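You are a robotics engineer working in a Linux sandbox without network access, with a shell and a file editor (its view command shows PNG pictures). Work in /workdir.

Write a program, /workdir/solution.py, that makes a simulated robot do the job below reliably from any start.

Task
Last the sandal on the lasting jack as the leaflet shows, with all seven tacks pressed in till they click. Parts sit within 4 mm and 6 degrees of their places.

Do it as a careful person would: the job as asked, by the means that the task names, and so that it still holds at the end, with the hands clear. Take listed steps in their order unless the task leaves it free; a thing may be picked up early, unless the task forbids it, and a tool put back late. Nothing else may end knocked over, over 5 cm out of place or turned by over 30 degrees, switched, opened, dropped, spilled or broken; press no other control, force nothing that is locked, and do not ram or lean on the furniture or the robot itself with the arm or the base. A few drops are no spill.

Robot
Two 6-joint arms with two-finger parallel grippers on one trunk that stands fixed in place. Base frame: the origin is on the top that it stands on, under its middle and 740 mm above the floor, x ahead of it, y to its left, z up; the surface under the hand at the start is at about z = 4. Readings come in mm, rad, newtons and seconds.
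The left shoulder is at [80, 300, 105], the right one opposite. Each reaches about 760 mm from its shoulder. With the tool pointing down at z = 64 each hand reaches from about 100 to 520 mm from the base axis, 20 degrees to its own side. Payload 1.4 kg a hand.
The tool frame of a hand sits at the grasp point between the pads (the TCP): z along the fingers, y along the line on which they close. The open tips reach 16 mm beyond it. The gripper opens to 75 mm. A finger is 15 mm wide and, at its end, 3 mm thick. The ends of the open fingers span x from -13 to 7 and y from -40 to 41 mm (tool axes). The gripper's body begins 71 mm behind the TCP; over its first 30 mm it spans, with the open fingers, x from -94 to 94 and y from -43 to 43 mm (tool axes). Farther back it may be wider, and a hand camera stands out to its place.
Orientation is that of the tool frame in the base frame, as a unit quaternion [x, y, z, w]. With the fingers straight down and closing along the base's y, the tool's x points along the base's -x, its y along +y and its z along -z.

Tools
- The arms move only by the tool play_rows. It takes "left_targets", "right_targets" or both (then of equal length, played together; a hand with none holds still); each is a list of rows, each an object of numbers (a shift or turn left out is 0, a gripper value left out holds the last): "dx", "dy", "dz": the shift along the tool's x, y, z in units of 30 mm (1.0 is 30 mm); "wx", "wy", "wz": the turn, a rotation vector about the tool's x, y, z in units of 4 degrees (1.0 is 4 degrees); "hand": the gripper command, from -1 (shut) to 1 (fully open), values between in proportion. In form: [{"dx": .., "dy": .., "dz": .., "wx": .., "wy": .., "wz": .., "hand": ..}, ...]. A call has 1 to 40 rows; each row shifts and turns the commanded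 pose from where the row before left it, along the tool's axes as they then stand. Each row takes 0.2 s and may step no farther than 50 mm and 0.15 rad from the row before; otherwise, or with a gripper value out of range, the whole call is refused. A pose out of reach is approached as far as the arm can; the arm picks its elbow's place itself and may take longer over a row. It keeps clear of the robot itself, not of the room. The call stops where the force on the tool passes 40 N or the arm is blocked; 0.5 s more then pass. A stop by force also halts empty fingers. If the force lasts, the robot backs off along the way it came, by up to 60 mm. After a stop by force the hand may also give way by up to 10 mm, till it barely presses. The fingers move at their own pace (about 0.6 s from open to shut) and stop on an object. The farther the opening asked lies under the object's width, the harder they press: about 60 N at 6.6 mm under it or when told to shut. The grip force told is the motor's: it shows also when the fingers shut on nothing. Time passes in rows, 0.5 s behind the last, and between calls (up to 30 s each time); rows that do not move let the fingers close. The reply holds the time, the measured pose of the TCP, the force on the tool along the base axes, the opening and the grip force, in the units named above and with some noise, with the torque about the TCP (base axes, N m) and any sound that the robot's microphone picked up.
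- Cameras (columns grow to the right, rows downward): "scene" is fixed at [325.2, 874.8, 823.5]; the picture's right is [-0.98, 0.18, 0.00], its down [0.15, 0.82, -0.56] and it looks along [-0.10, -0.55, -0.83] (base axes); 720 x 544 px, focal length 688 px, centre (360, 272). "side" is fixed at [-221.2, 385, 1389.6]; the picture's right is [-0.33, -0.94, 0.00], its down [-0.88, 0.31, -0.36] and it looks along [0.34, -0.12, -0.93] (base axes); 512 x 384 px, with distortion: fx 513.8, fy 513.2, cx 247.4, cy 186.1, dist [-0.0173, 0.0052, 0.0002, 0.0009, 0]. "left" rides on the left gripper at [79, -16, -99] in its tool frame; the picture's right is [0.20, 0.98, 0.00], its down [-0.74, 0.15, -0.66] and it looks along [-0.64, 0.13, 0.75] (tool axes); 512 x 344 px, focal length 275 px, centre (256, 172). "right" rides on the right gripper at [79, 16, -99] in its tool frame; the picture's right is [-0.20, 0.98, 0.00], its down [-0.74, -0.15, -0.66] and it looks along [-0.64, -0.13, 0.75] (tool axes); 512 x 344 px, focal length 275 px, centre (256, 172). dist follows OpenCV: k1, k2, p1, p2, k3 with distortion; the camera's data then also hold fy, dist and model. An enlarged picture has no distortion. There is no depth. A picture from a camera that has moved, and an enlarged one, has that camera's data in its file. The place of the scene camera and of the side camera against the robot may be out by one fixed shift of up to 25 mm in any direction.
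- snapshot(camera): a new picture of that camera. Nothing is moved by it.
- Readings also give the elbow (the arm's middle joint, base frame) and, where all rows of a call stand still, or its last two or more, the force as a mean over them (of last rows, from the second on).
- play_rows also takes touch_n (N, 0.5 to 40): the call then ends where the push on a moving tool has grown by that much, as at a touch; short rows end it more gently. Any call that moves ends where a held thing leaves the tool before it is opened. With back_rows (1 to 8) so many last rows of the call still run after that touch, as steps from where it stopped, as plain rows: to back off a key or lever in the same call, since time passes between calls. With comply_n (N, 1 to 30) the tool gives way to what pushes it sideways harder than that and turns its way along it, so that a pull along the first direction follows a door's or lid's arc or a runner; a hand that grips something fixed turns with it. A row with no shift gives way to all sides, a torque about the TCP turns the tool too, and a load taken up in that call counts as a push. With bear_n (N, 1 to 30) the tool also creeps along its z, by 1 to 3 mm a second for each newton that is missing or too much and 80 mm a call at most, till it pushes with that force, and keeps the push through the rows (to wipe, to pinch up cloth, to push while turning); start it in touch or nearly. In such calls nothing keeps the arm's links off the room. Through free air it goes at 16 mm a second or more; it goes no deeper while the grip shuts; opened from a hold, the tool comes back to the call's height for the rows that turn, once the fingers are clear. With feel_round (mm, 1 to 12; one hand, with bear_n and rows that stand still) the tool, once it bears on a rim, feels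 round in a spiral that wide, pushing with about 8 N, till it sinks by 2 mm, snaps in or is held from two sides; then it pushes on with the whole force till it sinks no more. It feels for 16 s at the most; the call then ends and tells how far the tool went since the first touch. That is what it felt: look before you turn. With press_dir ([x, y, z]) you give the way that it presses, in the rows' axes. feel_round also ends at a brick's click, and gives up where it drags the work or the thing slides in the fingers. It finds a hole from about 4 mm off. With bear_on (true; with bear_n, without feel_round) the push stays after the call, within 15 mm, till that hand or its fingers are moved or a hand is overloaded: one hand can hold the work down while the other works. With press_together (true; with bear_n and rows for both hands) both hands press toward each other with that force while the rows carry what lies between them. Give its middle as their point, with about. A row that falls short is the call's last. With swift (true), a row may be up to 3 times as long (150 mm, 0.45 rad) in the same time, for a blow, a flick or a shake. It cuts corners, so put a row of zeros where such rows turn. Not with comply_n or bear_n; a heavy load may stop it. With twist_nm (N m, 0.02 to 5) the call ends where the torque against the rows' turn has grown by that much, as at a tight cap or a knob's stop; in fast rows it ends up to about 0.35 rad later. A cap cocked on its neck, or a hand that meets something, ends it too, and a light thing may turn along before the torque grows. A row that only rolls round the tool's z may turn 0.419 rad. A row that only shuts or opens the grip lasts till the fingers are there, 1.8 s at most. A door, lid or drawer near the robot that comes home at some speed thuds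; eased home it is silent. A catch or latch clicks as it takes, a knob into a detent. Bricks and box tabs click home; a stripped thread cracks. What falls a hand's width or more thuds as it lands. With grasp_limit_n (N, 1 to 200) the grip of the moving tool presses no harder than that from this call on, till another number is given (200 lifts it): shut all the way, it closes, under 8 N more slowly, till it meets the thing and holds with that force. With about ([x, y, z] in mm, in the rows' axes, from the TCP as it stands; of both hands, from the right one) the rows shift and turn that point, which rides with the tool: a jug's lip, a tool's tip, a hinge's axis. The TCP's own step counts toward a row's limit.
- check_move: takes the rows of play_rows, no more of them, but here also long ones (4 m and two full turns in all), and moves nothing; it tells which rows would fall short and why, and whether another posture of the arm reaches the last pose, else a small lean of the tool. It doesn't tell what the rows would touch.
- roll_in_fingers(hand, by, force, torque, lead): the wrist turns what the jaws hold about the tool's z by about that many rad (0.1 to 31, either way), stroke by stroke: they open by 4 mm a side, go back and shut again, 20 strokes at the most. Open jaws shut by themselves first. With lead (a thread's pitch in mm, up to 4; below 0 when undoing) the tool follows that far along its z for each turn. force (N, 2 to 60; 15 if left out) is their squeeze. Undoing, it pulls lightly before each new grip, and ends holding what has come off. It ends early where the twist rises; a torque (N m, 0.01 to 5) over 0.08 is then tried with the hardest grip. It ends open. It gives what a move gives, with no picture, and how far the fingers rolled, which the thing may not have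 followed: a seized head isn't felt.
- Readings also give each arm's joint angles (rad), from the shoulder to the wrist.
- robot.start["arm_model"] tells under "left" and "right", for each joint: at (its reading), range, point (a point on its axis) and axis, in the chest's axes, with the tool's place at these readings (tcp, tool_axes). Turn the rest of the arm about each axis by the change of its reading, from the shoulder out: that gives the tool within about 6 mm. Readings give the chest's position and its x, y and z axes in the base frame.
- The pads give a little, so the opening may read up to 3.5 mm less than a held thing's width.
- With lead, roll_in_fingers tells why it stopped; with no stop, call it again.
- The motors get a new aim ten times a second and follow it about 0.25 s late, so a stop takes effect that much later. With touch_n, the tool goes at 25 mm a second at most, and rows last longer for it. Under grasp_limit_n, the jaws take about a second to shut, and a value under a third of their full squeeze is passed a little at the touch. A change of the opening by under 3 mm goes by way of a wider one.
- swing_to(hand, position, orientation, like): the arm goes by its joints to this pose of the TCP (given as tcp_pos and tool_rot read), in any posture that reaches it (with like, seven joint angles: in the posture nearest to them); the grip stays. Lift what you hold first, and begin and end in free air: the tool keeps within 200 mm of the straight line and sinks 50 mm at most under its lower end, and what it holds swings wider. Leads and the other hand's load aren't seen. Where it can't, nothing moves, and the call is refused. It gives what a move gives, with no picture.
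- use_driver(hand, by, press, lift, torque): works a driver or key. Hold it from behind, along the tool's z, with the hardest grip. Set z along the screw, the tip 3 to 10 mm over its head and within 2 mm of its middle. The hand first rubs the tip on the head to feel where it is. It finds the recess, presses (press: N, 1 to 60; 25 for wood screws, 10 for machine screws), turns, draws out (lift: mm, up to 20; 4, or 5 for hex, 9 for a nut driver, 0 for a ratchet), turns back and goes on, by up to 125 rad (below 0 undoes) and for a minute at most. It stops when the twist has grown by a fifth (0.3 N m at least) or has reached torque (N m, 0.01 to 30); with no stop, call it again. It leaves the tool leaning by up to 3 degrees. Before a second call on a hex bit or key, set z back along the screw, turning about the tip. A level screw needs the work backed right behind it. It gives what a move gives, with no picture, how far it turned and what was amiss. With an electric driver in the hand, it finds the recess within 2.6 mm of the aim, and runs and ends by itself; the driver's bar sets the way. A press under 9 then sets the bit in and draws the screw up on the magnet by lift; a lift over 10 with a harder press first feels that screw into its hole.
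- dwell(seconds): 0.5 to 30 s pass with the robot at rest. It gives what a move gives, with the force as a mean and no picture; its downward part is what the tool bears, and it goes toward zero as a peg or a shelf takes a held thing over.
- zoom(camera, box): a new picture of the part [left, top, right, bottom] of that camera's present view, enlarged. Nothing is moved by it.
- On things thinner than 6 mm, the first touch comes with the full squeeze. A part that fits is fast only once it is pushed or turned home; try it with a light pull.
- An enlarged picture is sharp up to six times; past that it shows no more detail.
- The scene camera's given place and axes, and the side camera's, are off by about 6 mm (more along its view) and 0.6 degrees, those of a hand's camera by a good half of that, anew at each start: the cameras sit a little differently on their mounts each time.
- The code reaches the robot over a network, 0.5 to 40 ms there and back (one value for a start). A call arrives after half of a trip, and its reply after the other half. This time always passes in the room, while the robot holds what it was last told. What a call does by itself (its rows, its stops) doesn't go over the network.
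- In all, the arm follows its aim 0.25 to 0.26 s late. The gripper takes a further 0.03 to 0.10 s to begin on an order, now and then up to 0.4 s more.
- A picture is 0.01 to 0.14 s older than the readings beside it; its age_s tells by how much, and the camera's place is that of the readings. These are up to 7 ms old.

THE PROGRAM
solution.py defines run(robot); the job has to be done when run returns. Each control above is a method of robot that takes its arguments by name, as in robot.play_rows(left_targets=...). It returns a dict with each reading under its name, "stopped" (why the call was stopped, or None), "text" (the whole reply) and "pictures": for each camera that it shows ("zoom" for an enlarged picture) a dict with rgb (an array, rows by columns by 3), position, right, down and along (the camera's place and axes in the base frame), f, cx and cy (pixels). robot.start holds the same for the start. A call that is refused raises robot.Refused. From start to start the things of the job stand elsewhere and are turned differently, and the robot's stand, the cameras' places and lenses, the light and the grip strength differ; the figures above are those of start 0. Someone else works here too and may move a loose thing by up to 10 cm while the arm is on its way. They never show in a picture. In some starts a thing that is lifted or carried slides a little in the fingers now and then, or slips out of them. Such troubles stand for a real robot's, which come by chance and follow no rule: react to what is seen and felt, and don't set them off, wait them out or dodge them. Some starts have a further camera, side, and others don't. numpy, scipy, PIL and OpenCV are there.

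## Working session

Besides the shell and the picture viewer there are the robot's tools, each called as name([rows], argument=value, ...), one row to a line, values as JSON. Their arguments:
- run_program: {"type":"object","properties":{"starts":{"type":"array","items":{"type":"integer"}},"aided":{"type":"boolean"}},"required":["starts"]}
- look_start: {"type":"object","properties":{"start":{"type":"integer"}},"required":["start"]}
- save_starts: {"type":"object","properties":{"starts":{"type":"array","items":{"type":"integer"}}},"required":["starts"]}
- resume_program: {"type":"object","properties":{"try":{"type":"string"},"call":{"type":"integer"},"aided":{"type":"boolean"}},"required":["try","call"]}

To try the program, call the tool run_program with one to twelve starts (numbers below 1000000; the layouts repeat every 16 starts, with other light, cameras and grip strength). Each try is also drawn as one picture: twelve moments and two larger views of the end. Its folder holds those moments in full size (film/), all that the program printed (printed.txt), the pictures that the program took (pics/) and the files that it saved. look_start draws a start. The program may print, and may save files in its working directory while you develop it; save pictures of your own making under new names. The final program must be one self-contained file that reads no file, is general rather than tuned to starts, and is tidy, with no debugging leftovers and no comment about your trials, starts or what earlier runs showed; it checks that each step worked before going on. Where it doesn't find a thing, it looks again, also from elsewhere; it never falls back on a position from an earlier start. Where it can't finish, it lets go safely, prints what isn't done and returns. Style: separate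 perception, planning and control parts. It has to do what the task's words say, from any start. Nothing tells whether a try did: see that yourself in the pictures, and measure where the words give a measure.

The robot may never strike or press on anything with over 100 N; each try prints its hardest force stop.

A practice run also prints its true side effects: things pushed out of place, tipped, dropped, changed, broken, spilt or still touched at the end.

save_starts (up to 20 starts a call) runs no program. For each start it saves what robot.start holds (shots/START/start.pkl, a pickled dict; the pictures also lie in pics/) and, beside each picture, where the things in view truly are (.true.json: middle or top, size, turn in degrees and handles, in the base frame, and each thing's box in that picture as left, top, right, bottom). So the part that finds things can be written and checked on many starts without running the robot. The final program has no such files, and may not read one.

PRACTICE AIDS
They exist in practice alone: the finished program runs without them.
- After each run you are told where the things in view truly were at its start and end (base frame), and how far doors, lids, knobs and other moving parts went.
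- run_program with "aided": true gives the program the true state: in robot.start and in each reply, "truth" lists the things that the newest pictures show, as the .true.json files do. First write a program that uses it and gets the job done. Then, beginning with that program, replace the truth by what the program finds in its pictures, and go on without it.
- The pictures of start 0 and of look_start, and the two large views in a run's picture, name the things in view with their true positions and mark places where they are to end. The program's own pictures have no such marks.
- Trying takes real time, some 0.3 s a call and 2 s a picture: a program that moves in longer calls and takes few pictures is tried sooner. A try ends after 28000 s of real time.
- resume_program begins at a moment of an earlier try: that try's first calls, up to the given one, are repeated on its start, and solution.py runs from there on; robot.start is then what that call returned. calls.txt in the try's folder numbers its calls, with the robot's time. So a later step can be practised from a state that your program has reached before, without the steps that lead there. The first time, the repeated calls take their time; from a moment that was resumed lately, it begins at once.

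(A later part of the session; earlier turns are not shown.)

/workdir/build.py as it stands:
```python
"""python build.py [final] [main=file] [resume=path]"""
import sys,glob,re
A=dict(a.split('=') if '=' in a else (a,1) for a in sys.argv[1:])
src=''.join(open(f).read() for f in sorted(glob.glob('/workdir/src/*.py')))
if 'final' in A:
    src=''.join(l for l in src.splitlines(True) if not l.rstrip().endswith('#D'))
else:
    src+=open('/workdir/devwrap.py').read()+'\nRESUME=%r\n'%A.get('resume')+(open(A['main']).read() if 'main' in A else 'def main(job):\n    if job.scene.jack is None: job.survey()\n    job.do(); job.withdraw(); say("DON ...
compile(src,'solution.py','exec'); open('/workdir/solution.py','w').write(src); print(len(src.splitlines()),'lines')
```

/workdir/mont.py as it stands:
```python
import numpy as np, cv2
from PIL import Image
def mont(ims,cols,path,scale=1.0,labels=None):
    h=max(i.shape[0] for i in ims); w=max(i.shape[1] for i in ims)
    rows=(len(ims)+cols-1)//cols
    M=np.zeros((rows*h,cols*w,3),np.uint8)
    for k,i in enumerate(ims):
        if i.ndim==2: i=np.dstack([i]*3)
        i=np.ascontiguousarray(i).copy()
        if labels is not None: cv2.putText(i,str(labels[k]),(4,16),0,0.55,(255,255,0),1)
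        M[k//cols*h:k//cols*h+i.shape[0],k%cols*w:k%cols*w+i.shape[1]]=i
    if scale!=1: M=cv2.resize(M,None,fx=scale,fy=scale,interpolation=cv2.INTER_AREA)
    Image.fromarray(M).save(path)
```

```bash
cd /workdir; cat src/b2_grasps.py; cat src/d1_room.py
```

```text
# ======================================================================
# How each part can be held, how it can lie, and the way to its place
# ======================================================================

Grasp = collections.namedtuple("Grasp", "pose width approach touching cost")
TILTS = (-45, -30, -15, 0, 15, 30, 45)


def grasps_across(centre, closing, approach, width, reach, tilts=TILTS, cost=0.0, touching=False):
    """Grasps about one line of closing: the fingertips pass the centre by the reach, along the approach.

    Touching grasps are those whose fingertips come down on what the part lies on.
    """
    closing = unit(closing)
    approach = unit(approach - closing * np.dot(approach, closing))
    grasps = []
    for tilt, side in itertools.product(tilts, (1, -1)):
        R = frame_zy(centre, rot(closing * tilt * DEG) @ approach, side * closing)[:3, :3]
        middle = R @ [0.5, 0, min(10, FINGERTIP - reach / 2)]
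        ahead = ((FINGER_CORNERS[:16] * [1, 0, 1] @ R.T - middle) @ approach).max()
        origin = np.array(centre) - middle + approach * (reach - ahead)
        grasps.append(Grasp(pose(origin, R), width, approach, touching, cost + 0.4 * (tilt / 45) ** 2))
    return grasps


def last_grasps():
    grasps = []
    for x, cost in ((74, 0), (62, 0.2), (86, 0.4), (48, 0.8)):
        grasps += grasps_across((x, 0, 0), Y, -Z, 51.6, 26, (-60,) + TILTS + (60,), cost)
    for (x, depth, cost), side in itertools.product(((136, 42, 2), (146, 38, 2.5), (160, 33, 3.5)), (-1, 1)):
        grasps += grasps_across((x, 0, -depth / 2), Z, side * Y, depth, 5, cost=cost)
    return grasps


def insole_grasps():
    grasps = grasps_across((86, 0, 0), Y, -Z, 52.2, INSOLE, cost=2.0, touching=True)
    for x, cost in ((86, 0), (74, 0.4), (56, 1.0)):
        grasps += grasps_across((x, 0, 0), Y, -Z, 52.2, 6, cost=cost)
    return grasps


def shank_grasps():
    return [g for x, cost in ((0, 0), (-12, 0.3), (12, 0.3), (-24, 1), (24, 1))
            for g in grasps_across((x, 0, 0), Y, -Z, 16, SHANK, (-40, -25, 0, 25, 40), cost, touching=True)]


def tab_grasps(rims, reach, touching=False):
    """Grasps from above, across one tab from rim to rim."""
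    width, middle = rims[1, 0, 0] - rims[0, 0, 0], rims[0, 0, 1] + 8
    return [g for side in (-1, 1) for g in grasps_across((0, side * middle, 0), X, -Z, width, reach, touching=touching)]


def strap_grasps(rims):
    width, grasps = rims[1, 0, 0] - rims[0, 0, 0], tab_grasps(rims, 6)
    for k in range(len(rims[0]) - 1):
        ends = rims[:, k:k + 2].mean(1)
        inward = unit(np.cross(rims[:, k + 1].mean(0) - rims[:, k].mean(0), ends[1] - ends[0]))
        inward *= np.sign(np.dot(inward, rims.mean((0, 1)) - ends[0]))
        tab = k in (0, len(rims[0]) - 2)
        if tab or k in (2, 4, 6, 8, 10):
            for near, far in (ends, ends[::-1]):
                grasps += grasps_across(near + inward * SHEET / 2, inward, far - near, SHEET, 11,
                                        (-55, -30, 0, 30, 55), 0.0 if tab or k == 6 else 0.4)
        if k in (2, 6, 10):
            grasps += grasps_across(ends.mean(0), X, inward, width, 8, (-30, 0, 30), 0.5)
    return grasps


def heel_grasps():
    sides = (((0, 0, 0), -Z, 15, 0), ((-9, 0, 0), -Z, 15, 0.2), ((-2, 0, -28.7), Z, 15, 0), ((0, 0, -12), X, 10, 0.5))
    grasps = [g for centre, approach, reach, cost in sides for g in grasps_across(centre, Y, approach, 58, reach, cost=cost)]
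    for centre, closing in (((4, 18.4, 0), Y), ((4, -18.4, 0), Y), ((-28.3, 0, 0), X)):
        grasps += grasps_across(centre, closing, -Z, 21, 9, (-30, 0, 30), 1.5)
    return grasps


def tack_grasps():
    """The more level the tool is while the tack stands upright, the softer it presses."""
    from_side = grasps_across((0, 0, 8), Y, -X, 12, 4.2, (-50, -42, -34, -20, 0, 20, 34, 42, 50))
    from_side = [g._replace(cost=1.6 * (1 - abs(g.pose[2, 2]) / 0.77)) for g in from_side]
    in_a_corner = [g for aside in (-3.5, 0, 3.5) for g in grasps_across((0, aside, -1), Z, -X, 26, 4.2, (-25, 0, 25), 2.5 + abs(aside) / 6)]
    in_a_corner += grasps_across((0, 0, -6), Y, Z, 2.8, 3.5, (-45, 0, 45), 2.5)
    for height, width in ((13, 12), (1, 12), (-9, 2.8)):
        in_a_corner += grasps_across((0, 0, height), Y, -X, width, 4.2, (-25, 0, 25), 2.0 + (width < 12))
    return from_side + grasps_across((0, 0, 0), Y, Z, 12, 9.5, (-45, 0, 45), 0.5) + in_a_corner


def pushing_grasps():
    """The shut fingers just above the middle of a tack's head."""
    tilts = (-50, -35, -18, 0, 18, 35, 50)
    return [g._replace(pose=shifted(g.pose, -X * lowest_spot(g.pose)[0])) for g in grasps_across((0, 0, TACK_HEAD), Y, -Z, 0, -3, tilts)]


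def lowest_spot(tool):
    """The middle of the fingertips' lowest part."""
    corners = apply(tool, FINGER_CORNERS[:12] * [1, 0, 1])
    return corners[corners[:, 2] < corners[:, 2].min() + 1].mean(0)


class Part:
    """A kind of part. Its rests are the poses in which it lies still with its middle over the origin."""

    def __init__(self, name, mesh, grasps, downs, turns=1):
        self.name, self.mesh, self.grasps = name, mesh, grasps
        self.turns = [pose(rotation=rot(Z * 2 * math.pi * k / turns)) for k in range(turns)]
        self.centre = (mesh.points.min(0) + mesh.points.max(0)) / 2
        self.radius = np.linalg.norm(mesh.points - self.centre, axis=1).max()
        self.hull = ConvexHull(mesh.points)
        self.corners = mesh.points[self.hull.vertices]
        self.rests = [self.resting(down) for down in downs]

    def resting(self, down):
        faces = self.hull.equations[:, :3]
        down = faces[np.argmax(faces @ unit(down))]
        T = inv(frame_zy(self.centre, -down, Y if abs(down[1]) < 0.7 else Z))
        return shifted(T, -Z * apply(T, self.corners)[:, 2].min())

    def middle(self, T):
        return apply(T, self.centre)

    def cloud(self):
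        return self.mesh.surface(np.clip(self.radius / 30, 1.6, 3.0))

    def tinted(self):
        """Some points of the surface that have the part's colour."""
        points = self.cloud[self.cloud[:, 2] > 0.5] if self.name == "tack" else self.cloud
        return points[np.random.default_rng(0).permutation(len(points))[:90]]

    def sketch(self):
        """Few points that stand for the part while it is carried."""
        return self.mesh.surface(np.clip(self.radius / 5, 5, 16))


LAST = Part("last", last_shape(), last_grasps(), [(0.384, 0, -0.923), (-0.085, 0.969, -0.231), (-0.085, -0.969, -0.231), Z])
INSOLE_PART = Part("insole", insole_shape(), insole_grasps(), [-Z])
SHANK_PART = Part("shank", shank_shape(), shank_grasps(), [-Z], turns=2)
VAMP = Part("vamp strap", strap_shape(VAMP_RIMS, 27), strap_grasps(VAMP_RIMS), [(0.417, 0, -0.909), X, -X, Z])
BAND = Part("toe band", strap_shape(BAND_RIMS, 24), strap_grasps(BAND_RIMS), [(0.234, 0, -0.972), X, -X, Z])
HEEL = Part("heel piece", heel_shape(), heel_grasps(), [-Z, Z])
TACK = Part("tack", tack_shape(), tack_grasps(), [-X, Z], turns=16)
JACK_PART = Part("jack", JACK, [], [-Z])
PARTS, SLIDING = [LAST, INSOLE_PART, SHANK_PART, VAMP, BAND, HEEL, TACK], (VAMP, BAND, HEEL)

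PLACES = {LAST: pose(), INSOLE_PART: pose([0, 0, INSOLE]), SHANK_PART: pose([86, 0, INSOLE + SHANK]),
          VAMP: pose([140, 0, TAB_TOP]), BAND: pose([185, 0, TAB_TOP]), HEEL: pose([34, 0, TAB_TOP])}


# ======================================================================
# Planning: the room around the arms, and routes through it
# ======================================================================

AMPLE = 20.0        # more room than this is not told apart
LEAST_MARGIN = 0.06


def hand_balls(side):
    """Balls (x, y, z, radius) that fill the hand behind its fingers; the camera is on this side of the tool's y."""
    slab = [(x, y, -80, 21) for x in (-76, -44, -12) for y in (-28, 0, 28)]
    camera = [(85, 16 * side, -105, 20), (58, 12 * side, -114, 10), (36, 8 * side, -121, 10), (12, 4 * side, -128, 10)]
    motor = [(-76, 0, -104, 22), (-44, 0, -122, 38), (-44, 0, -160, 40)]
    return np.array(slab + camera + motor, float)


FINGER_BALLS = np.array([(-5, 0, -4, 24), (-14, 0, -45, 40), (-64, 0, -56, 42)], float)
LINK_SHARES = np.array([        # of the shoulder, the elbow, the forearm's end, the wrist's motor and the wrist
    [0.85, 0.15, 0, 0, 0], [0.7, 0.3, 0, 0, 0], [0.55, 0.45, 0, 0, 0], [0.4, 0.6, 0, 0, 0], [0.2, 0.8, 0, 0, 0],
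    [0, 1, 0, 0, 0], [0, 0.8, 0.2, 0, 0], [0, 0.6, 0.4, 0, 0], [0, 0.4, 0.6, 0, 0], [0, 0.2, 0.8, 0, 0],
    [0, 0, 1, 0, 0], [0, 0, 0, 1.25, -0.25]])
LINK_RADII = np.array([42, 42, 42, 44, 50, 56, 60, 54, 46, 42, 44, 42], float)


class Obstacles:
    """Points on the surfaces that a hand must keep clear of, each with the room to leave around it."""

    def __init__(self, clouds, floor=0.0):
        clouds = list(clouds) + [(np.full((1, 3), 1e4), 0)]
        self.points = np.concatenate([points for points, _ in clouds]).astype(np.float32)
        self.slack = np.concatenate([np.full(len(points), slack) for points, slack in clouds] + [[0.0]])
        self.most_slack = max(slack for _, slack in clouds)
        self.tree, self.floor = cKDTree(self.points, balanced_tree=False, compact_nodes=False), floor

    def ball_room(self, centres, radii):
        distance, index = self.tree.query(centres, distance_upper_bound=np.max(radii) + AMPLE + self.most_slack, eps=0.03)
        return np.minimum(np.minimum(distance - self.slack[index], centres[..., 2] - self.floor) - radii, AMPLE)

    def finger_room(self, tool, opening):
        points = (self.points - tool[:3, 3].astype(np.float32)) @ tool[:3, :3].astype(np.float32)
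        x, off, z = points[:, 0], np.abs(points[:, 1]) - opening / 2, points[:, 2]
        near = np.flatnonzero((np.abs(z + 30) < 68) & (np.abs(off - 14) < 38) & (np.abs(x + 40) < 72))
        if not len(near):
            return AMPLE
        x, off, z = x[near], off[near], z[near]
        rear, front, inner, outer = (np.interp(-z, -FINGER_SECTIONS[:, 0], FINGER_SECTIONS[:, k]) for k in (1, 2, 3, 4))
        beyond = np.maximum.reduce([z - FINGERTIP, -76 - z, 0.76 * (rear - x), x - front, inner - off, off - outer])
        return min((beyond - self.slack[near] - 0.015 * np.maximum(FINGERTIP - z, 0)).min(), AMPLE)

    def hand_room(self, tools, opening, balls):
        """The room (mm) around a hand at each of these tool poses."""
        room = np.minimum(self.ball_room(carried(tools, balls[:, :3]), balls[:, 3] + 3).min(1),
                          tip_height(tools, opening) - self.floor)
        near = self.ball_room(carried(tools, FINGER_BALLS[:, :3]), FINGER_BALLS[:, 3] + opening / 2).min(1) < 14
        for n in np.flatnonzero(near):
            room[n] = min(room[n], self.finger_room(tools[n], opening))
        return room


def tip_height(tools, opening):
    """How high the fingers' lowest point is; what lies far behind the tips counts as a little lower."""
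    up = tools[..., 2, :]
    heights = up[..., [0, 2]] @ FINGER_CORNERS[:, [0, 2]].T - 0.015 * (FINGERTIP - FINGER_CORNERS[:, 2])
    return (heights - np.abs(up[..., 1:2]) * (FINGER_CORNERS[:, 1] + np.asarray(opening)[..., None] / 2)).min(-1) + up[..., 3]


GUARDED_BALLS = np.array([(0, -2, 10, 11), (0, 2, 10, 11), (-60, 0, -45, 35), (0, 0, -85, 47), (80, 0, -85, 16),
                          (-80, -40, -80, 16), (-80, 40, -80, 16), (-44, 0, -130, 32)], float)


def guarded_room(kin, q, opening):
    """About how far (mm) a hand is from where the robot holds it off the arms' feet, the trunk and its own upper arm."""
    def off_rod(a, b):
        share = np.clip(((balls - a) * (b - a)).sum(-1) / ((b - a) ** 2).sum(-1), 0, 1)
        return np.linalg.norm(balls - a - share[..., None] * (b - a), axis=-1)

    joints, _, tools = kin.joint_lines(q)
    balls = GUARDED_BALLS[:, :3].copy()
    balls[:2, 1] += [-opening / 2, opening / 2]
    balls = carried(tools, balls)
    rooms = [off_rod(joints[..., 1:2, :], joints[..., 2:3, :]) - 27, off_rod(0 * Z, 40 * Z) - 45]
    for foot in (kin.base * [1, 1, 0], kin.base * [1, -1, 0]):
        rooms += [off_rod(foot, foot + 105 * Z) - 57, off_rod(foot - 68 * Y, foot + 68 * Y) - 59]
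    return (np.min(rooms, 0) - GUARDED_BALLS[:, 3]).min(-1)


def link_balls(arm, q):
    joints, _, tools = arm.kin.joint_lines(q)
    wrist = carried(tools, arm.kin.wrist_in_tool[None])
    return LINK_SHARES @ np.concatenate([joints[..., 1:5, :], wrist], -2), tools, wrist[..., 0, :]


def posture_room(arm, q, opening, obstacles, load=None):
    """The room (mm) around an arm, its hand and its load (points in the tool frame) in each posture."""
    links, tools, wrist = link_balls(arm, q)
    outer = np.r_[arm.balls[:13], FINGER_BALLS + [0, 0, 0, opening / 4]]
    rooms = [obstacles.hand_room(tools, opening, arm.balls),
             obstacles.ball_room(links[:, 3:], LINK_RADII[3:] + 6).min(1),
             np.linalg.norm((wrist - arm.kin.base)[:, :2], axis=1) - 60]
    if load is not None:
        rooms.append(obstacles.ball_room(carried(tools, load), 2.0).min(1))
        outer = np.r_[outer, np.c_[load[::6], np.full(len(load[::6]), 12)]]
    apart = np.linalg.norm(carried(tools, outer[:, :3])[:, :, None] - links[:, None, :11], axis=3)
    rooms.append((apart - outer[:, 3:] - LINK_RADII[:11]).min((1, 2)) + 6)
    return np.min(rooms, 0)


@functools.lru_cache(16)
def finger_cloud(opening):
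    return fingers(opening).surface(4)


def ball_cloud(centres, radii):
    index = np.arange(70) + 0.5
    height, angle = 1 - index / 35, index * 2.39996
    sphere = np.c_[np.sqrt(1 - height ** 2)[:, None] * np.c_[np.cos(angle), np.sin(angle)], height]
    return (centres[:, None] + radii[:, None, None] * sphere).reshape(-1, 3)


def hand_clouds(arm, tool, opening):
    return [(apply(tool, finger_cloud(2 * round(opening / 2))), 4.5),
            (ball_cloud(apply(tool, arm.balls[:, :3]), arm.balls[:, 3]), 7.0)]


def arm_clouds(arm, q, opening):
    links, tool, _ = link_balls(arm, q)
    return hand_clouds(arm, tool, opening) + [(ball_cloud(links, LINK_RADII), 12.0)]


@functools.lru_cache(1)
def furniture_clouds():
    return [(JACK.surface(3.5), 1.5), (STAND.surface(5), 2.5), (joined([box(*rack) for rack in RACKS]).surface(6), 3.5),
            (LEAFLET.surface(18), 9.0), (NEXT_KIT.surface(9), 5.0),
            (joined([box(*block) for block in NEIGHBOURS]).surface(28), 14.0)]


def robot_shape(arms):
    """The arms' feet and the trunk."""
    feet = [box([x - 38, x + 38], [y - 102, y + 102], [0, 4]) + turned(x, y, [(0, 42), (130, 42)])
            for x, y, _ in (arm.kin.base for arm in arms)]
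    return joined(feet + [turned(0, 0, [(0, 54), (90, 54), (120, 26)] + [(z, 26) for z in range(200, 760, 110)])])


def joint_span(a, b):
    """About how far (mm) the hand travels between two postures."""
    return np.linalg.norm((a - b) * [450, 420, 380, 240, 220, 130], axis=-1)


def plan_route(arm, goal, opening, obstacles, load=None):
    """Postures that lead to the goal in straight joint moves, or None."""
    rng, start = np.random.default_rng(arm.stand), arm.q

    def room(q):
        return posture_room(arm, q, opening, obstacles, load)

    ends = room(np.array([start, goal]))

    def clear(q):
        need = np.minimum(ends[0] + 0.08 * joint_span(q, start), ends[1] + 0.08 * joint_span(q, goal))
        return room(q) >= np.minimum(need, 13) - 1.5

    @functools.lru_cache(None)
    def passable(i, j):
        q = np.linspace(nodes[i], nodes[j], int(joint_span(nodes[i], nodes[j]) / 13) + 3)[1:-1]
        return all(clear(part).all() for part in (q[::4], np.delete(q, slice(None, None, 4), 0)) if len(part))

    nodes = np.array([start, goal])
    if passable(0, 1):
        return [goal]
    tools = arm.kin.forward(nodes)
    backed = [shifted(T, way * by) for T in tools for way in (Z, -T[:3, 2]) for by in (25, 60, 120, 200)]
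    fresh = np.r_[arm.kin.inverse(np.array(backed)), [[q[0], -0.05, 1.3, 0.95, 1.57, q[5]] for q in nodes]]
    for count, spread in ((30, 0.25), (60, 0.5), (120, 0.8)):
        between = start + rng.uniform(0, 1, (count, 1)) * (goal - start) + rng.normal(0, spread, (count, 6))
        fresh = np.r_[fresh, between + [0, -0.2, -0.1, 0, 0, 0]]
        fresh = fresh[arm.margin(fresh) > LEAST_MARGIN]
        nodes, fresh = np.r_[nodes, fresh[clear(fresh)] if len(fresh) else fresh], fresh[:0]
        costs = joint_span(nodes[:, None], nodes) + 80
        for _ in range(2 * count):
            before = dijkstra(costs, indices=0, return_predecessors=True)[1]
            if before[1] < 0:
                break
            path = [1]
            while path[0] != 0:
                path.insert(0, before[path[0]])
            blocked = next((edge for edge in zip(path, path[1:]) if not passable(*sorted(edge))), None)
            if blocked is None:
                return list(nodes[path[1:]])
            costs[blocked], costs[blocked[::-1]] = 0, 0
    return None
```

```bash
cd /workdir; sed -n 308,332p src/d2_transfer.py; cat src/b1_parts.py | sed -n 1,142p
```

```text
def scrapes(part, poses, obstacles, room=-1.5):
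    return obstacles.ball_room(carried(np.array(poses), part.cloud[::4]), 0.0).min() < room


def goal_site(scene, thing, place):
    """The ways onto the jack or the last for a thing whose place is given in the last's frame."""
    part = thing.part
    last = scene.jack @ LAST_ON_JACK if part is LAST else scene.thing(LAST).pose
    hard, least = Obstacles(scene.hard_clouds([thing])), None
    if part in (VAMP, BAND):
        stops, ways, least = np.array([250, 236, 222, 211, 204, 196]), [], 4
        hard = Obstacles([(points, slack + 1.4) for points, slack in scene.hard_clouds([thing])])
        for lift in (3, 6, 8):
            way = np.array([pose([x, 0, TAB_TOP + lift + np.interp(x, [210, 236], [0, 2.5])]) for x in stops])
            clear = part_obstacles(LAST).ball_room(carried(way, part.cloud[::3]), 0.0).min(1)
            ways.append(way[:max(np.cumprod(clear > 1.7).sum(), least)])
    elif part is HEEL:
        ways = [shifted(place, [(-32, 0, 9), (-18, 0, 5), (-6, 0, 3), (0, 0, 0)])]
    else:
        ways = [lifted(place, {LAST: (58, 41, 20, 0), INSOLE_PART: (36, 13, 5.2), SHANK_PART: (28, 10, 0), TACK: (34, 16.5, 5)}[part])]
    spares = (22, 10) if part in (LAST, INSOLE_PART, HEEL) else (12, 7)
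    soft = Obstacles(scene.soft_clouds([thing]), -1e4)
    return Site(part, [last @ way @ turn for way in ways for turn in part.turns], hard, soft, least, spares)



# ======================================================================
# What the parts, the bench and the hands look like
#
# The last's frame has its origin at the heel end of the sole, x toward the toe and z out of the sole.
# The parts that go on it share these axes; the bench is given in the jack's frame.
# ======================================================================

LAST_SECTIONS = np.array([      # x, depth, half widths at the shares of the depth in LAST_LEVELS
    [0.6, 53.0, 7.1, 6.8, 6.3, 5.3, 4.6, 4.2, 3.8], [9.2, 66.8, 18.3, 17.7, 16.4, 13.6, 11.6, 10.5, 9.8],
    [22, 73.8, 23.9, 23.4, 21.8, 17.6, 14.6, 12.6, 11.3], [46, 73.8, 25.5, 25.4, 23.9, 18.9, 15.1, 12.6, 11.4],
    [85, 73.8, 25.8, 25.7, 24.2, 19.5, 15.3, 12.6, 11.4], [101, 65.2, 27.2, 27.1, 25.4, 21.1, 16.5, 13.0, 11.4],
    [116, 53.0, 31.1, 31.0, 29.5, 24.9, 19.1, 14.3, 11.9], [131, 43.0, 35.4, 35.3, 34.2, 28.7, 22.0, 15.3, 12.3],
    [146, 36.1, 37.6, 37.5, 36.5, 30.6, 22.9, 15.2, 11.7], [161, 31.1, 38.0, 37.9, 36.9, 30.8, 22.3, 15.0, 10.3],
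    [181, 26.0, 36.6, 36.5, 35.1, 29.5, 20.7, 14.8, 7.4], [201, 21.5, 32.5, 32.4, 30.1, 25.7, 19.0, 14.4, 4.0],
    [213.4, 18.2, 27.6, 27.5, 25.3, 22.2, 17.8, 13.7, 1.8], [221, 14.2, 23.0, 22.9, 21.0, 19.0, 15.9, 12.2, 0.6],
    [225.8, 12.1, 17.2, 17.1, 15.7, 14.3, 12.3, 9.4, 0.2]])
LAST_LEVELS = np.array([0, 0.2, 0.45, 0.68, 0.85, 0.96, 1])
INSOLE_OUTLINE = [(0, 5.1), (3, 11.4), (10.8, 19.4), (21.4, 23.7), (46, 25.8), (86, 26.1), (101, 27.6), (116, 31.5),
                  (131, 35.9), (146, 38.0), (161, 38.3), (181, 36.9), (201, 32.9), (214.3, 27.4), (222, 22.2), (226, 16.3)]
HOLES = {"vamp strap": [(140, -27), (140, 27)], "toe band": [(185, -24), (185, 24)],
         "heel piece": [(34, -16), (34, 16), (210, 0)]}
PINS = (64, 108)
INSOLE, SHEET, SHANK = 2.4, 1.8, 1.5        # thicknesses
TAB_TOP = INSOLE + SHEET
TACK_PIN, TACK_HEAD = 14.0, 12.0
LAST_ON_JACK = pose([-52.7, 0, 135])
LAST_WEIGHT, LAST_BALANCE = 4.0, (97, 0, -25)       # N, and where it acts
LAST_ON_STAND = pose([-206.1, 145.3, 88])
MIRROR = np.diag([1.0, -1, 1, 1])


def hole_rims(places, z, radius, normal=Z):
    return joined([drawn(circle(x, y, z + 0.05 * normal[2], radius, 12), normal) for x, y in places])


def last_shape():
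    halves = [np.c_[np.full(7, row[0]), row[2:], -row[1] * LAST_LEVELS] for row in LAST_SECTIONS]
    body = loft([np.r_[half, half[::-1] * [1, -1, 1]] for half in halves])
    pins = [turned(x, 0, [(0, 1.65), (5.4, 1.65), (8.8, 0.5)], 8) for x in PINS]
    return joined([body, hole_rims(sum(HOLES.values(), []), 0, 1.6), hole_rims([(33.2, 0), (72.2, 0)], -73.8, 6.3, -Z)] + pins)


def insole_shape():
    holes = sum(HOLES.values(), []) + [(x, 0) for x in PINS]
    sheet = loft([[(x, w, 0), (x, -w, 0), (x, -w, -INSOLE), (x, w, -INSOLE)] for x, w in INSOLE_OUTLINE])
    return sheet + hole_rims(holes, 0, 2.1) + hole_rims(holes, -INSOLE, 2.1, -Z)


def shank_shape():
    holes = [(-22, 0), (22, 0)]
    return joined([box([-32, 32], [-8, 8], [-SHANK, 0]), box([-13.8, 13.8], [-1.6, 1.6], [0, 0.7]),
                   hole_rims(holes, 0, 2.55), hole_rims(holes, -SHANK, 2.55, -Z)])


def strap_rims(half_width, heel_side, toe_side):
    """The outer lines of a strap's two rims, from one tab's end round to the other's."""
    halves = [np.c_[np.full(len(side), x), side] for x, side in ((-half_width, heel_side), (half_width, toe_side))]
    return np.array([np.r_[half, half[::-1] * [1, -1, 1]] for half in halves])


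def strap_shape(rims, hole):
    inner = [np.c_[rim[:, 0], offset_line(rim[:, 1:], -SHEET)] for rim in rims]
    holes = [(0, -hole), (0, hole)]
    band = loft(np.stack([rims[0], rims[1], inner[1], inner[0]], 1))
    return band + hole_rims(holes, 0, 2.55) + hole_rims(holes, -SHEET, 2.55, -Z)


VAMP_RIMS = strap_rims(
    12, [(18, 0), (42.4, 0), (42.4, -12.8), (39.7, -26.9), (30.3, -41.8), (22.6, -48.3), (12.3, -53.9)],
    [(18, 0), (42.4, 0), (42.4, -10.4), (39.7, -21.8), (30.2, -33.6), (22.5, -38.6), (12.3, -42.9)])
BAND_RIMS = strap_rims(
    11, [(15.1, 0), (41.8, 0), (41.5, -10.4), (39.0, -19.0), (29.6, -28.9), (22.6, -32.9), (12.2, -36.3)],
    [(15.1, 0), (38.0, 0), (37.6, -9.8), (35.4, -17.0), (26.8, -25.4), (20.6, -28.3), (12.4, -31.0)])


def heel_shape():
    halves = ([(14, 29.3), (-12.6, 28.2), (-26.4, 22.2), (-34.7, 13.8), (-38, 5.6)],
              [(14, 7.7), (-9, 7.7), (-14.8, 5.7), (-17.7, 3.9), (-18.6, 1.6)])
    outer, inner = [np.r_[half, np.array(half)[::-1] * [1, -1]] for half in halves]
    wall = offset_line(outer, 2.0)
    corners = [(wall, -SHEET), (wall, -28.7), (outer, -28.7), (outer, 0), (inner, 0), (inner, -SHEET)]
    holes = [(0, -16), (0, 16)]
    body = loft(np.stack([np.c_[line, np.full(len(line), z)] for line, z in corners], 1))
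    return body + hole_rims(holes, 0, 2.45) + hole_rims(holes, -SHEET, 2.45, -Z)


def tack_shape():
    head = turned(0, 0, [(0, 5.95), (0.85, 6.05), (3, 5.6), (6, 5.4), (9, 5.5), (11.1, 6.05), (12, 5.4)])
    return head + turned(0, 0, [(-TACK_PIN, 0.15), (-9.7, 1.4), (0, 1.4)], 8)


def posts(x, y, z):
    """The two posts and the toe rest that carry the last, standing on the level z."""
    pair = [turned(x + dx, y, [(z, 4.6), (z + top - 2.6, 4.6), (z + top, 3)], 12) for dx, top in ((-19.5, 36), (19.5, 21.8))]
    return joined(pair + [box([x + 60.8, x + 71], [y - 10.7, y + 10.7], [z, z + 26.4])])


JACK = joined([box([-64.3, 64.3], [-49.8, 39.1], [0, 8.2]), box([-36.3, 72.2], [-13.6, 13.6], [52.4, 60.2]),
               turned(0, 0, [(8.2, 27), (16, 17.3), (52.4, 14.2)]), posts(0, 0, 60.2),
               drawn([(-45, -47.7, 8.5), (45.5, -47.7, 8.5), (45.5, -31.1, 8.5), (-45, -31.1, 8.5)])])
STAND = box([-204, -80], [115, 175], [0, 14]) + posts(-155.8, 145.3, 14)
RACKS = [([-196, -130], [-65, 65], [0, 18]),                                            # tack block
         ([91, 99], [205, 234], [0, 14]), ([99, 145], [215, 224], [0, 14]), ([145, 153], [205, 234], [0, 14]),
         ([234, 270.5], [-34, 34], [0, 36]), ([300.5, 333], [-34, 34], [0, 28]),         # strap racks
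         ([81, 90], [108, 168], [0, 14]), ([90, 270], [130, 146], [0, 14])]              # insole rack
BENCH = joined([JACK, STAND] + [box(*rack) for rack in RACKS])
NEXT_KIT = box([378, 440], [-85, 460], [0, 10]) + box([398, 460], [-85, 460], [10, 46])
NEIGHBOURS = [([450, 800], [-85, 460], [40, 70]), ([430, 800], [280, 300], [0, 300]), ([-700, 700], [470, 480], [0, 600])]
LEAFLET = box([-154, 267], [0, 200], [-20, 312]).moved(pose([0, 275, 0], rot(X * -30.8 * DEG)))
NEXT_TABLES = joined([box([-480, -333], [y, y + 150], [-1, 0]) for y in range(-330, 400, 150)] + [box([380, 460], [-85, 400], [0, 40])])
WORK_AREA = np.array([[-400, -290], [385, 330]])

FINGER_LOOK = np.array([        # z, the rear and front x, the inner y, the outer y at the rear and at the front
    [14.1, -1.9, 5.0, 0, 0.5, 0.5], [12.65, -5.6, 6.8, 0, 1.1, 2.3], [5.05, -12.2, 7.2, 0, 2.0, 3.4],
    [-2.0, -17.9, 7.3, 0, 3.6, 4.55], [-12.45, -25.9, 7.5, 0, 5.7, 6.15], [-22, -34.0, 7.7, 0.5, 9.3, 9.6],
    [-37, -46.8, 8.0, 1.3, 16.2, 15.5], [-47, -59.3, 8.0, 2.0, 20.6, 19.7], [-54, -84, 8.0, 2.5, 24.0, 23.7],
    [-63, -86, 8.0, 2.5, 27.0, 27.0], [-76, -86, 8.0, 2.5, 28.0, 28.0]])
FINGER_SECTIONS = np.array([    # the room that a finger takes: z, the rear and front x, the inner and outer y
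    [16, -7, 6, 0, 2.2], [13.5, -9, 7.3, 0, 2.8], [5, -14.5, 7.4, 0, 3.6], [-2, -20, 7.4, 0, 4.6], [-12.5, -28, 7.5, 0, 6.2],
    [-22, -36, 7.7, 0.5, 9.6], [-37, -49, 8, 1.3, 16], [-45, -61, 8, 2, 20], [-52, -90, 8, 2.5, 24], [-63, -93, 8, 2.5, 27],
    [-76, -93, 8, 2.5, 28]])
FINGER_CORNERS = np.array([(x, y, z) for z, rear, front, inner, outer in FINGER_SECTIONS
                           for x in (rear, front) for y in (inner, outer)])
FINGERTIP, OPEN = 16.0, 75.0


@functools.lru_cache(64)
def fingers(opening, swell=0.0):
    """Both fingers in the tool frame, if wanted a little larger than life."""
    one = loft([[(rear - swell, inner, z + swell), (front + swell, inner, z + swell),
                 (front + swell, at_front + swell, z + swell), (rear - swell, at_rear + swell, z + swell)]
                for z, rear, front, inner, at_rear, at_front in FINGER_LOOK]).moved(pose(Y * opening / 2))
    return one + one.moved(MIRROR)


@functools.lru_cache(64)
def hand_shape(opening, whole):
    """What of a hand hides things from its own camera, or all of it."""
    front = [fingers(opening, 0.6), box([-94, 12], [-50, 50], [-100, -60])]
    return joined(front + whole * [turned(-44, 0, [(-200, 38), (-100, 38)], 8), box([68, 102], [-32, 32], [-122, -88])])
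```

```bash
cd /workdir; cat dev.py devwrap.py build.py lg ov | head -220
```

```text
import pickle,sys,time,os
import numpy as np
from mont import mont
import glob
_src=''.join(open(f).read() for f in sorted(glob.glob('/workdir/src/*.py'))); open('/tmp/all_%d.py'%os.getuid(),'w').write(_src); exec(compile(_src,'/tmp/all_%d.py'%os.getuid(),'exec'))
np.set_printoptions(suppress=True,precision=2,linewidth=170)
def load(run):
    D=pickle.load(open(f'/workdir/runs/{run}/log.pkl','rb')); M=pickle.load(open('/workdir/exp/masks.pkl','rb'))
    C={h:Calibration(Kinematics(D['model'][h],np.array([0,0,105.])),M[h+'C']) for h in('left','right')}
    for h in C: C[h].values=D['cal'][h]
    V={}
    for l in D['log']:
        v=View(l['pic'],C[l['arm']],l['head'],l['opening'],stand=tuple(l['q'])); v.arm=l['arm']; v.other=l.get('other'); V.setdefault(l['tag'],[]).append(v)
    return V,C
def ortho(v,T,xr,yr,sc=4,step=10,gamma=0.7):
    """plane z=0 of frame T; x to the right, y up"""
    xs=np.arange(xr[0],xr[1],1/sc); ys=np.arange(yr[1],yr[0],-1/sc)
    G=np.stack(list(np.meshgrid(xs,ys))+[np.zeros((len(ys),len(xs)))],-1)
    p=v.project(apply(T,G)).astype(np.float32)
    im=cv2.remap(v.rgb,p[...,0],p[...,1],cv2.INTER_CUBIC); im=(255*(im/255.)**gamma).astype(np.uint8)
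    o=im.copy()
    for x in range(int(np.ceil(xr[0]/step))*step,int(xr[1])+1,step):
        u=int(round((x-xr[0])*sc)); cv2.line(o,(u,0),(u,len(ys)),(255,255,0) if x==0 else (255,255,255),1)
        if x%(2*step)==0: cv2.putText(im,str(x),(u+1,len(ys)-3),0,0.35,(255,255,0),1); cv2.putText(o,str(x),(u+1,len(ys)-3),0,0.35,(255,255,0),1)
    for y in range(int(np.ceil(yr[0]/step))*step,int(yr[1])+1,step):
        u=int(round((yr[1]-y)*sc)); cv2.line(o,(0,u),(len(xs),u),(255,255,0) if y==0 else (255,255,255),1)
        if y%(2*step)==0: cv2.putText(im,str(y),(1,u-2),0,0.35,(255,255,0),1); cv2.putText(o,str(y),(1,u-2),0,0.35,(255,255,0),1)
    return cv2.addWeighted(im,0.7,o,0.3,0)
def plane(o,x,y): return pose(o,np.column_stack([x,y,np.cross(x,y)]))

def overlay(v,items,up=1,gamma=0.8,crop=None):
    im=(255*(v.rgb/255.)**gamma).astype(np.uint8)
    if up!=1: im=cv2.resize(im,None,fx=up,fy=up,interpolation=cv2.INTER_CUBIC)
    cols=[(255,0,255),(0,255,255),(255,255,0),(255,128,0),(0,0,255),(255,255,255)]; P=[]
    for k,(m,T) in enumerate(items):
        o=Outline(m,T,v,spacing=4/up)
        for p in np.round((o.pixels+0.5)*up-0.5).astype(int): im[p[1],p[0]]=cols[k%6]; im[min(p[1]+1,len(im)-1),p[0]]=cols[k%6]; P.append(p)
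    return im
def tri(views,pix):
    return nearest_point(np.array([v.pose[:3,3] for v in views]),np.array([v.rays(p) for v,p in zip(views,pix)]))
def shapefit(build,P,scenes,levels=(4,3,2,1.3,0.9,0.6,0.45),psig=3.0,sig=None,posesig=(5,5,5,.1,.1,.1),keep=None,slip=(0.5,0.1),reg=None,verbose=True,spacing=4,minpx=2.0):
    """scenes: list of [T, views, (builder override)]; P dict of params (arrays ok). returns P, poses, slips"""
    keys=list(P); shp={k:np.shape(P[k]) for k in keys}
    x=np.concatenate([np.ravel(P[k]).astype(float) for k in keys]); x0=x.copy()
    ps=np.concatenate([np.full(np.size(P[k]),1.0)*np.ravel((sig or {}).get(k,psig)) for k in keys])
    def un(x):
        o={};i=0
        for k in keys:
            n=int(np.prod(shp[k])); o[k]=x[i:i+n].reshape(shp[k]) if shp[k] else x[i]; i+=n
        return o
    Ts=[s[0].copy() for s in scenes]; T0=[t.copy() for t in Ts]
    VV=[(si,v) for si,s in enumerate(scenes) for v in s[1]]
    st=list(dict.fromkeys((si,v.stand) for si,v in VV)); slips=np.zeros((len(st),6))
    n=len(x); N=n+6*len(Ts)+6*len(st)
    for level in levels:
        found=[]; xs=x.copy(); memo={}
        for si,v in VV:
            ar=getattr(v,'args',())
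            if ar not in memo: m0=build(un(x),*ar); memo[ar]=m0,np.array([(build(un(x+0.01*np.eye(n)[i]),*ar).points-m0.points)/0.01 for i in range(n)])
            m0,D=memo[ar]
            k=st.index((si,v.stand)); T=Ts[si]@twist(slips[k])
            o=Outline(m0,T,v,scenes[si][2] if len(scenes[si])>2 else (),spacing=spacing)
            if keep:
                kk=keep(o,v)
                for a in('ends','share','rim','pixels','normals','depth','points'): setattr(o,a,getattr(o,a)[kk])
            if len(o.points)<5: continue
            px=max(level*v.f/np.median(o.depth),minpx)
            found.append((si,v,k,o,px,D[:,o.ends[:,0]]*(1-o.share)+D[:,o.ends[:,1]]*o.share)+o.profiles(v,px*1.3))
        for narrow in (.55,.45,.38,.32):
            H=np.zeros((N,N)); g=np.zeros(N); good=cnt=0; ms=[]
            for si,v,k,o,px,Dp,where,strength in found:
                tc=inv(v.pose)@Ts[si]@twist(slips[k]); pts=o.points+np.einsum('i,ipk->pk',x-xs,Dp); c=apply(tc,pts); flat=c[:,:2]/c[:,2:]
                moved=((v.f*flat+v.centre-o.pixels)*o.normals).sum(1)
                miss,w,best=pull_to_edges(where,strength,moved,narrow*px)
                push=v.f/c[:,2:]*np.c_[o.normals,-(o.normals*flat).sum(1)]@tc[:3,:3]
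                J=np.zeros((len(c),N)); J[:,:n]=np.einsum('pk,ipk->pi',push,Dp); J6=np.c_[push,np.cross(pts,push)]
                J[:,n+6*si:n+6*si+6]=J6; j=n+6*len(Ts)+6*k; J[:,j:j+6]=J6
                ms+=list((miss*c[:,2]/v.f)[w>0.6]); w=w/(narrow*px*1.5)**2; H+=(J.T*w)@J; g+=(J.T*w)@miss; good+=np.minimum(best*2,1).sum(); cnt+=len(c)
            pw=np.r_[1/ps**2,np.tile(1/np.array(posesig)**2,len(Ts)),np.tile(1/np.array([slip[0]+.3]*3+[slip[1]*DEG]*3)**2,len(st))]
            pr=np.r_[x-x0,np.concatenate([np.r_[(inv(a)@b)[:3,3],rotvec(inv(a)@b)] for a,b in zip(T0,Ts)]),slips.ravel()]
            H+=np.diag(pw); g+=pw*pr
            if reg:
                r0=reg(un(x)); Jr=np.array([(reg(un(x+0.01*np.eye(n)[i]))-r0)/0.01 for i in range(n)]).T; H[:n,:n]+=Jr.T@Jr; g[:n]+=Jr.T@r0
            d=-np.linalg.solve(H,g); x=x+d[:n]
            for i in range(len(Ts)): Ts[i]=Ts[i]@twist(d[n+6*i:n+6*i+6])
            slips+=d[n+6*len(Ts):].reshape(-1,6)
    sd=un(np.sqrt(np.diag(np.linalg.inv(H)))[:n]); P=un(x)
    if verbose:
        print('support %.2f rms %.3f slips'%(good/cnt,np.std(ms)),slips[:,:3].std(0))
        print('; '.join(f'{k}={np.round(P[k],2).tolist()}'+('?' if np.max(sd[k])>0.4 else '') for k in keys))
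        for T in Ts: print('pose',T[:3,3],Rotation.from_matrix(T[:3,:3]).as_euler('xyz',degrees=True))
    return P,Ts,{(si,id(v)):Ts[si]@twist(slips[st.index((si,v.stand))]) for si,v in VV}

def perview(m,T,vs,tries=(([0,0,0],1.5),([0,0,0],3),([0,0,0],6)),sigma=(4,4,4,.02,.02,.02)):
    sc=[]
    for v in vs:
        f=max([fit_shape(m,T@twist(np.r_[d,0,0,0]),[v],r,sigma=sigma,anchor=T) for d,r in tries],key=lambda f:f.support)
        print(round(f.support,2),(inv(T)@f.pose)[:3,3],end='; '); sc.append([f.pose,[v]])
    print(); return sc
def showP(P): print('; '.join(f'{k}={np.round(P[k],2).tolist()}' for k in P))
def gam(v): return (255*(v.rgb/255.)**0.75).astype(np.uint8)

def say(*a): print(*a)
def keep_view(*a): pass
def draw(*a): pass
def keep_servo(*a): pass
def servo(run):
    o=[]
    with open(glob.glob(f'/workdir/runs/{run}*/servo.pkl')[-1],'rb') as f:
        while True:
            try: o.append(pickle.load(f))
            except EOFError: return o
def checkpoint(*a): pass
def dpose(A, B):
    D = inv(A) @ B
    return '%s %s' % (np.round(D[:3, 3], 1), np.round(rotvec(D) / DEG, 1))
class Fake:
    class Refused(Exception): pass
    def __init__(s,n):
        s.start=pickle.load(open(f'/workdir/shots/{n}/start.pkl','rb')); s.r=dict(s.start); s.calls=0; s.rows=0
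        s.T={h:pose(s.start[h+'_tcp_pos'],Rotation.from_quat(s.start[h+'_tool_rot']).as_matrix()) for h in('left','right')}
        s.M={h:inv(s.T[h])@told_pose(s.start['pictures'][h]) for h in s.T}
    def play_rows(s,**kw):
        s.calls+=1
        for h in s.T:
            for r in kw.get(h+'_targets',[]):
                v=np.array([r[k] for k in("dx","dy","dz","wx","wy","wz")])*([30]*3+[4*DEG]*3); s.rows+=1
                assert np.linalg.norm(v[:3])<50 and np.linalg.norm(v[3:])<0.15,v
                s.T[h]=s.T[h]@twist(v)
                if 'hand' in r: s.r[h+'_opening']=(r['hand']+1)*37.5
            s.r[h+'_tcp_pos']=s.T[h][:3,3]; s.r[h+'_tool_rot']=Rotation.from_matrix(s.T[h][:3,:3]).as_quat()
        s.r['stopped']=None; s.r['text']=''
        return s.r
    def snapshot(s,camera):
        s.calls+=1; C=s.T[camera]@s.M[camera]
        return dict(pictures={camera:dict(s.start['pictures'][camera],position=C[:3,3],right=C[:3,0],down=C[:3,1],along=C[:3,2])})
    def zoom(s,camera,box): return dict(pictures={'zoom':s.snapshot(camera)['pictures'][camera]})
def loadrun(run,ck=None):
    d=f'/workdir/sv/{run}' if isinstance(run,int) else f'/workdir/runs/{run}'
    S=pickle.load(open(f'{d}/ck/{ck}.pkl' if ck else sorted(glob.glob(d+'/ck/*.pkl'))[-1],'rb'))
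    class R: start={}
    g=dict(globals()); g['_STATE']={}
    w=open('/workdir/devwrap.py').read(); exec(w[w.index('def restore'):w.index('def run(')],g)
    job=g['restore'](R(),S); A={a.name:a for a in job.arms}; V=[]
    with open(d+'/views.pkl','rb') as f:
        while True:
            try: r=pickle.load(f)
            except EOFError: break
            T=r['told']; pic=dict(f=r['f'],cx=r['centre'][0]+.5,cy=r['centre'][1]+.5,rgb=cv2.imdecode(np.frombuffer(r['png'],np.uint8),1),position=T[:3,3],right=T[:3,0],down=T[:3,1],along=T[:3,2])
            ld=r['load'] and (next(p for p in PARTS if p.name==r['load'][0]).mesh,r['load'][1])
            b=r.get('beside'); b=b and Hand(b[0],r.get('bstand') or (b[0],r['call']),b[1],b[2],b[3] and (next(p for p in PARTS if p.name==b[3][0]).mesh,b[3][1]))
            v=View(pic,A[r['arm']].calibration,r['heading'],Hand(r['arm'],r['stand'],np.eye(4),r['opening'],ld),b); v.call=r['call']; v.truth=r['truth']; V.append(v)
    return job,V
def sheet(ims,cols,path='/tmp/a.png',sc=1):
    h=max(i.shape[0] for i in ims); w=max(i.shape[1] for i in ims); rows=-(-len(ims)//cols); o=np.zeros((rows*h,cols*w,3),np.uint8)
    for k,i in enumerate(ims): o[k//cols*h:k//cols*h+i.shape[0],k%cols*w:k%cols*w+i.shape[1]]=i
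    if sc!=1: o=cv2.resize(o,None,fx=sc,fy=sc,interpolation=cv2.INTER_AREA if sc<1 else cv2.INTER_CUBIC)
    cv2.imwrite(path,o[...,::-1])

# ---------------- development wrapper ----------------
import pickle, time, os, sys, json, traceback
np.set_printoptions(suppress=True, precision=2, linewidth=200)
_LOG = open('log.txt', 'w'); _T0 = time.time(); _STATE = dict(calls=0, sim=0.0, views=[], n=0)
np.set_printoptions(legacy='1.25')
def say(*a):
    print('%4d %4.0fs cpu%3.0f|' % (_STATE['calls'], _STATE['sim'], time.process_time()), *a, file=_LOG, flush=True)
class _Proxy:
    def __init__(s, robot): s.r = robot; s.start = robot.start; s.Refused = robot.Refused
    def __getattr__(s, name):
        def call(**kw):
            _STATE['calls'] += 1
            r = getattr(s.r, name)(**kw); _STATE['sim'] = r.get('time', _STATE['sim']); _STATE['reply'] = r
            if r.get('truth'): _STATE['truth'] = r['truth']
            odd = [l for l in r['text'].split('\n') if not l.startswith(('time', 'left', 'right', 'chest'))] if name == 'play_rows' else []
            if odd: say('TEXT', odd)
            return r
        return call
def keep_view(arm, v):
    v.call = _STATE['calls']; v.truth = _STATE.get('truth')
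    rec = dict(call=v.call, arm=arm.name, f=v.f, centre=v.centre, told=v.told, heading=v.heading, opening=v.hand.opening, stand=v.stand, bstand=v.beside and v.beside.stand, beside=v.beside and (v.beside.name, v.beside.tool, v.beside.opening, (arm.partner.held.part.name, arm.partner.in_hand) if arm.partner.held else None), truth=v.truth,
               load=(arm.held.part.name, arm.in_hand) if arm.held else None, png=cv2.imencode('.jpg', v.rgb, [1, 97, cv2.IMWRITE_JPEG_SAMPLING_FACTOR, 0x111111])[1].tobytes())
    with open('views.pkl', 'ab') as f: pickle.dump(rec, f)
def keep_servo(d):
    with open('servo.pkl', 'ab') as f: pickle.dump(dict(d, call=_STATE['calls']), f)
def draw(tag, v, items):
    im = (255 * (v.rgb / 255.) ** 0.8).astype(np.uint8); cols = [(255, 0, 255), (0, 255, 255), (255, 255, 0), (255, 128, 0)]
    for k, (m, T) in enumerate(items):
        for p in np.round(Outline(m, T, v, spacing=4).pixels).astype(int): im[p[1], p[0]] = cols[k % 4]
    os.makedirs('o', exist_ok=True); _STATE['n'] += 1
    cv2.imwrite('o/%04d_%s.jpg' % (v.call, tag.replace(' ', '_')), im[..., ::-1], [1, 92])
def dpose(A, B):
    D = inv(A) @ B
    return '%s %s' % (np.round(D[:3, 3], 1), np.round(rotvec(D) / DEG, 1))
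def checkpoint(job, tag):
    S = dict(tag=tag, calls=_STATE['calls'], jack=job.scene.jack, model=job.robot.start['arm_model'], chest=job.robot.start['chest position'],
             things=[(t.part.name, {k: v for k, v in vars(t).items() if k != 'part'}) for t in job.scene.things],
             job={k: v for k, v in vars(job).items() if k not in ('robot', 'arms', 'scene', 'views')}, arms=[])
    for a in job.arms:
        d = {k: v for k, v in vars(a).items() if k not in ('robot', 'kin', 'calibration', 'held', 'lens', 'partner')}
        d['grasp'] = a.grasp and tuple(a.grasp)
        d.update(hue=a.calibration.bench_hue, klevel=a.kin.level, values=a.calibration.values, told_mount=a.calibration.told_mount, held=job.scene.things.index(a.held) if a.held else None,
                 lens={k: v for k, v in a.lens.items() if k != 'rgb'})
        S['arms'].append(d)
    os.makedirs('ck', exist_ok=True); pickle.dump(S, open('ck/%04d.pkl' % _STATE['calls'], 'wb')); say('CHECKPOINT', tag)
def restore(robot, S):
    robot.start = dict(robot.start, arm_model=S['model'], pictures={a['name']: dict(a['lens'], rgb=np.zeros((344, 512, 3), np.uint8)) for a in S['arms']})
    robot.start['chest position'] = S['chest']
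    for a in S['arms']:
        robot.start.update({a['name'] + '_tcp_pos': a['reading'][:3, 3], a['name'] + '_tool_rot': Rotation.from_matrix(a['reading'][:3, :3]).as_quat(), a['name'] + '_opening': a['opening'], a['name'] + '_ft_force': a['force']})
    job = Job(robot); job.scene.jack = S['jack']; vars(job).update(S['job'])
    for name, d in S['things']:
        t = Thing(next(p for p in PARTS if p.name == name), d['pose']); vars(t).update(d); job.scene.things.append(t)
    for a, d in zip(job.arms, S['arms']):
        d = dict(d); a.calibration.bench_hue = d.pop('hue', None); a.kin.level = d.pop('klevel', np.eye(4)); a.calibration.values = d.pop('values'); a.calibration.told_mount = d.pop('told_mount'); h = d.pop('held'); d.pop('lens')
        d['grasp'] = d.get('grasp') and Grasp(*d['grasp'])
        vars(a).update(d); a.held = None if h is None else job.scene.things[h]
    _STATE['calls'] = S['calls']
    return job
def run(robot):
    robot = _Proxy(robot); _STATE['truth'] = _STATE['truth0'] = robot.start.get('truth')
```

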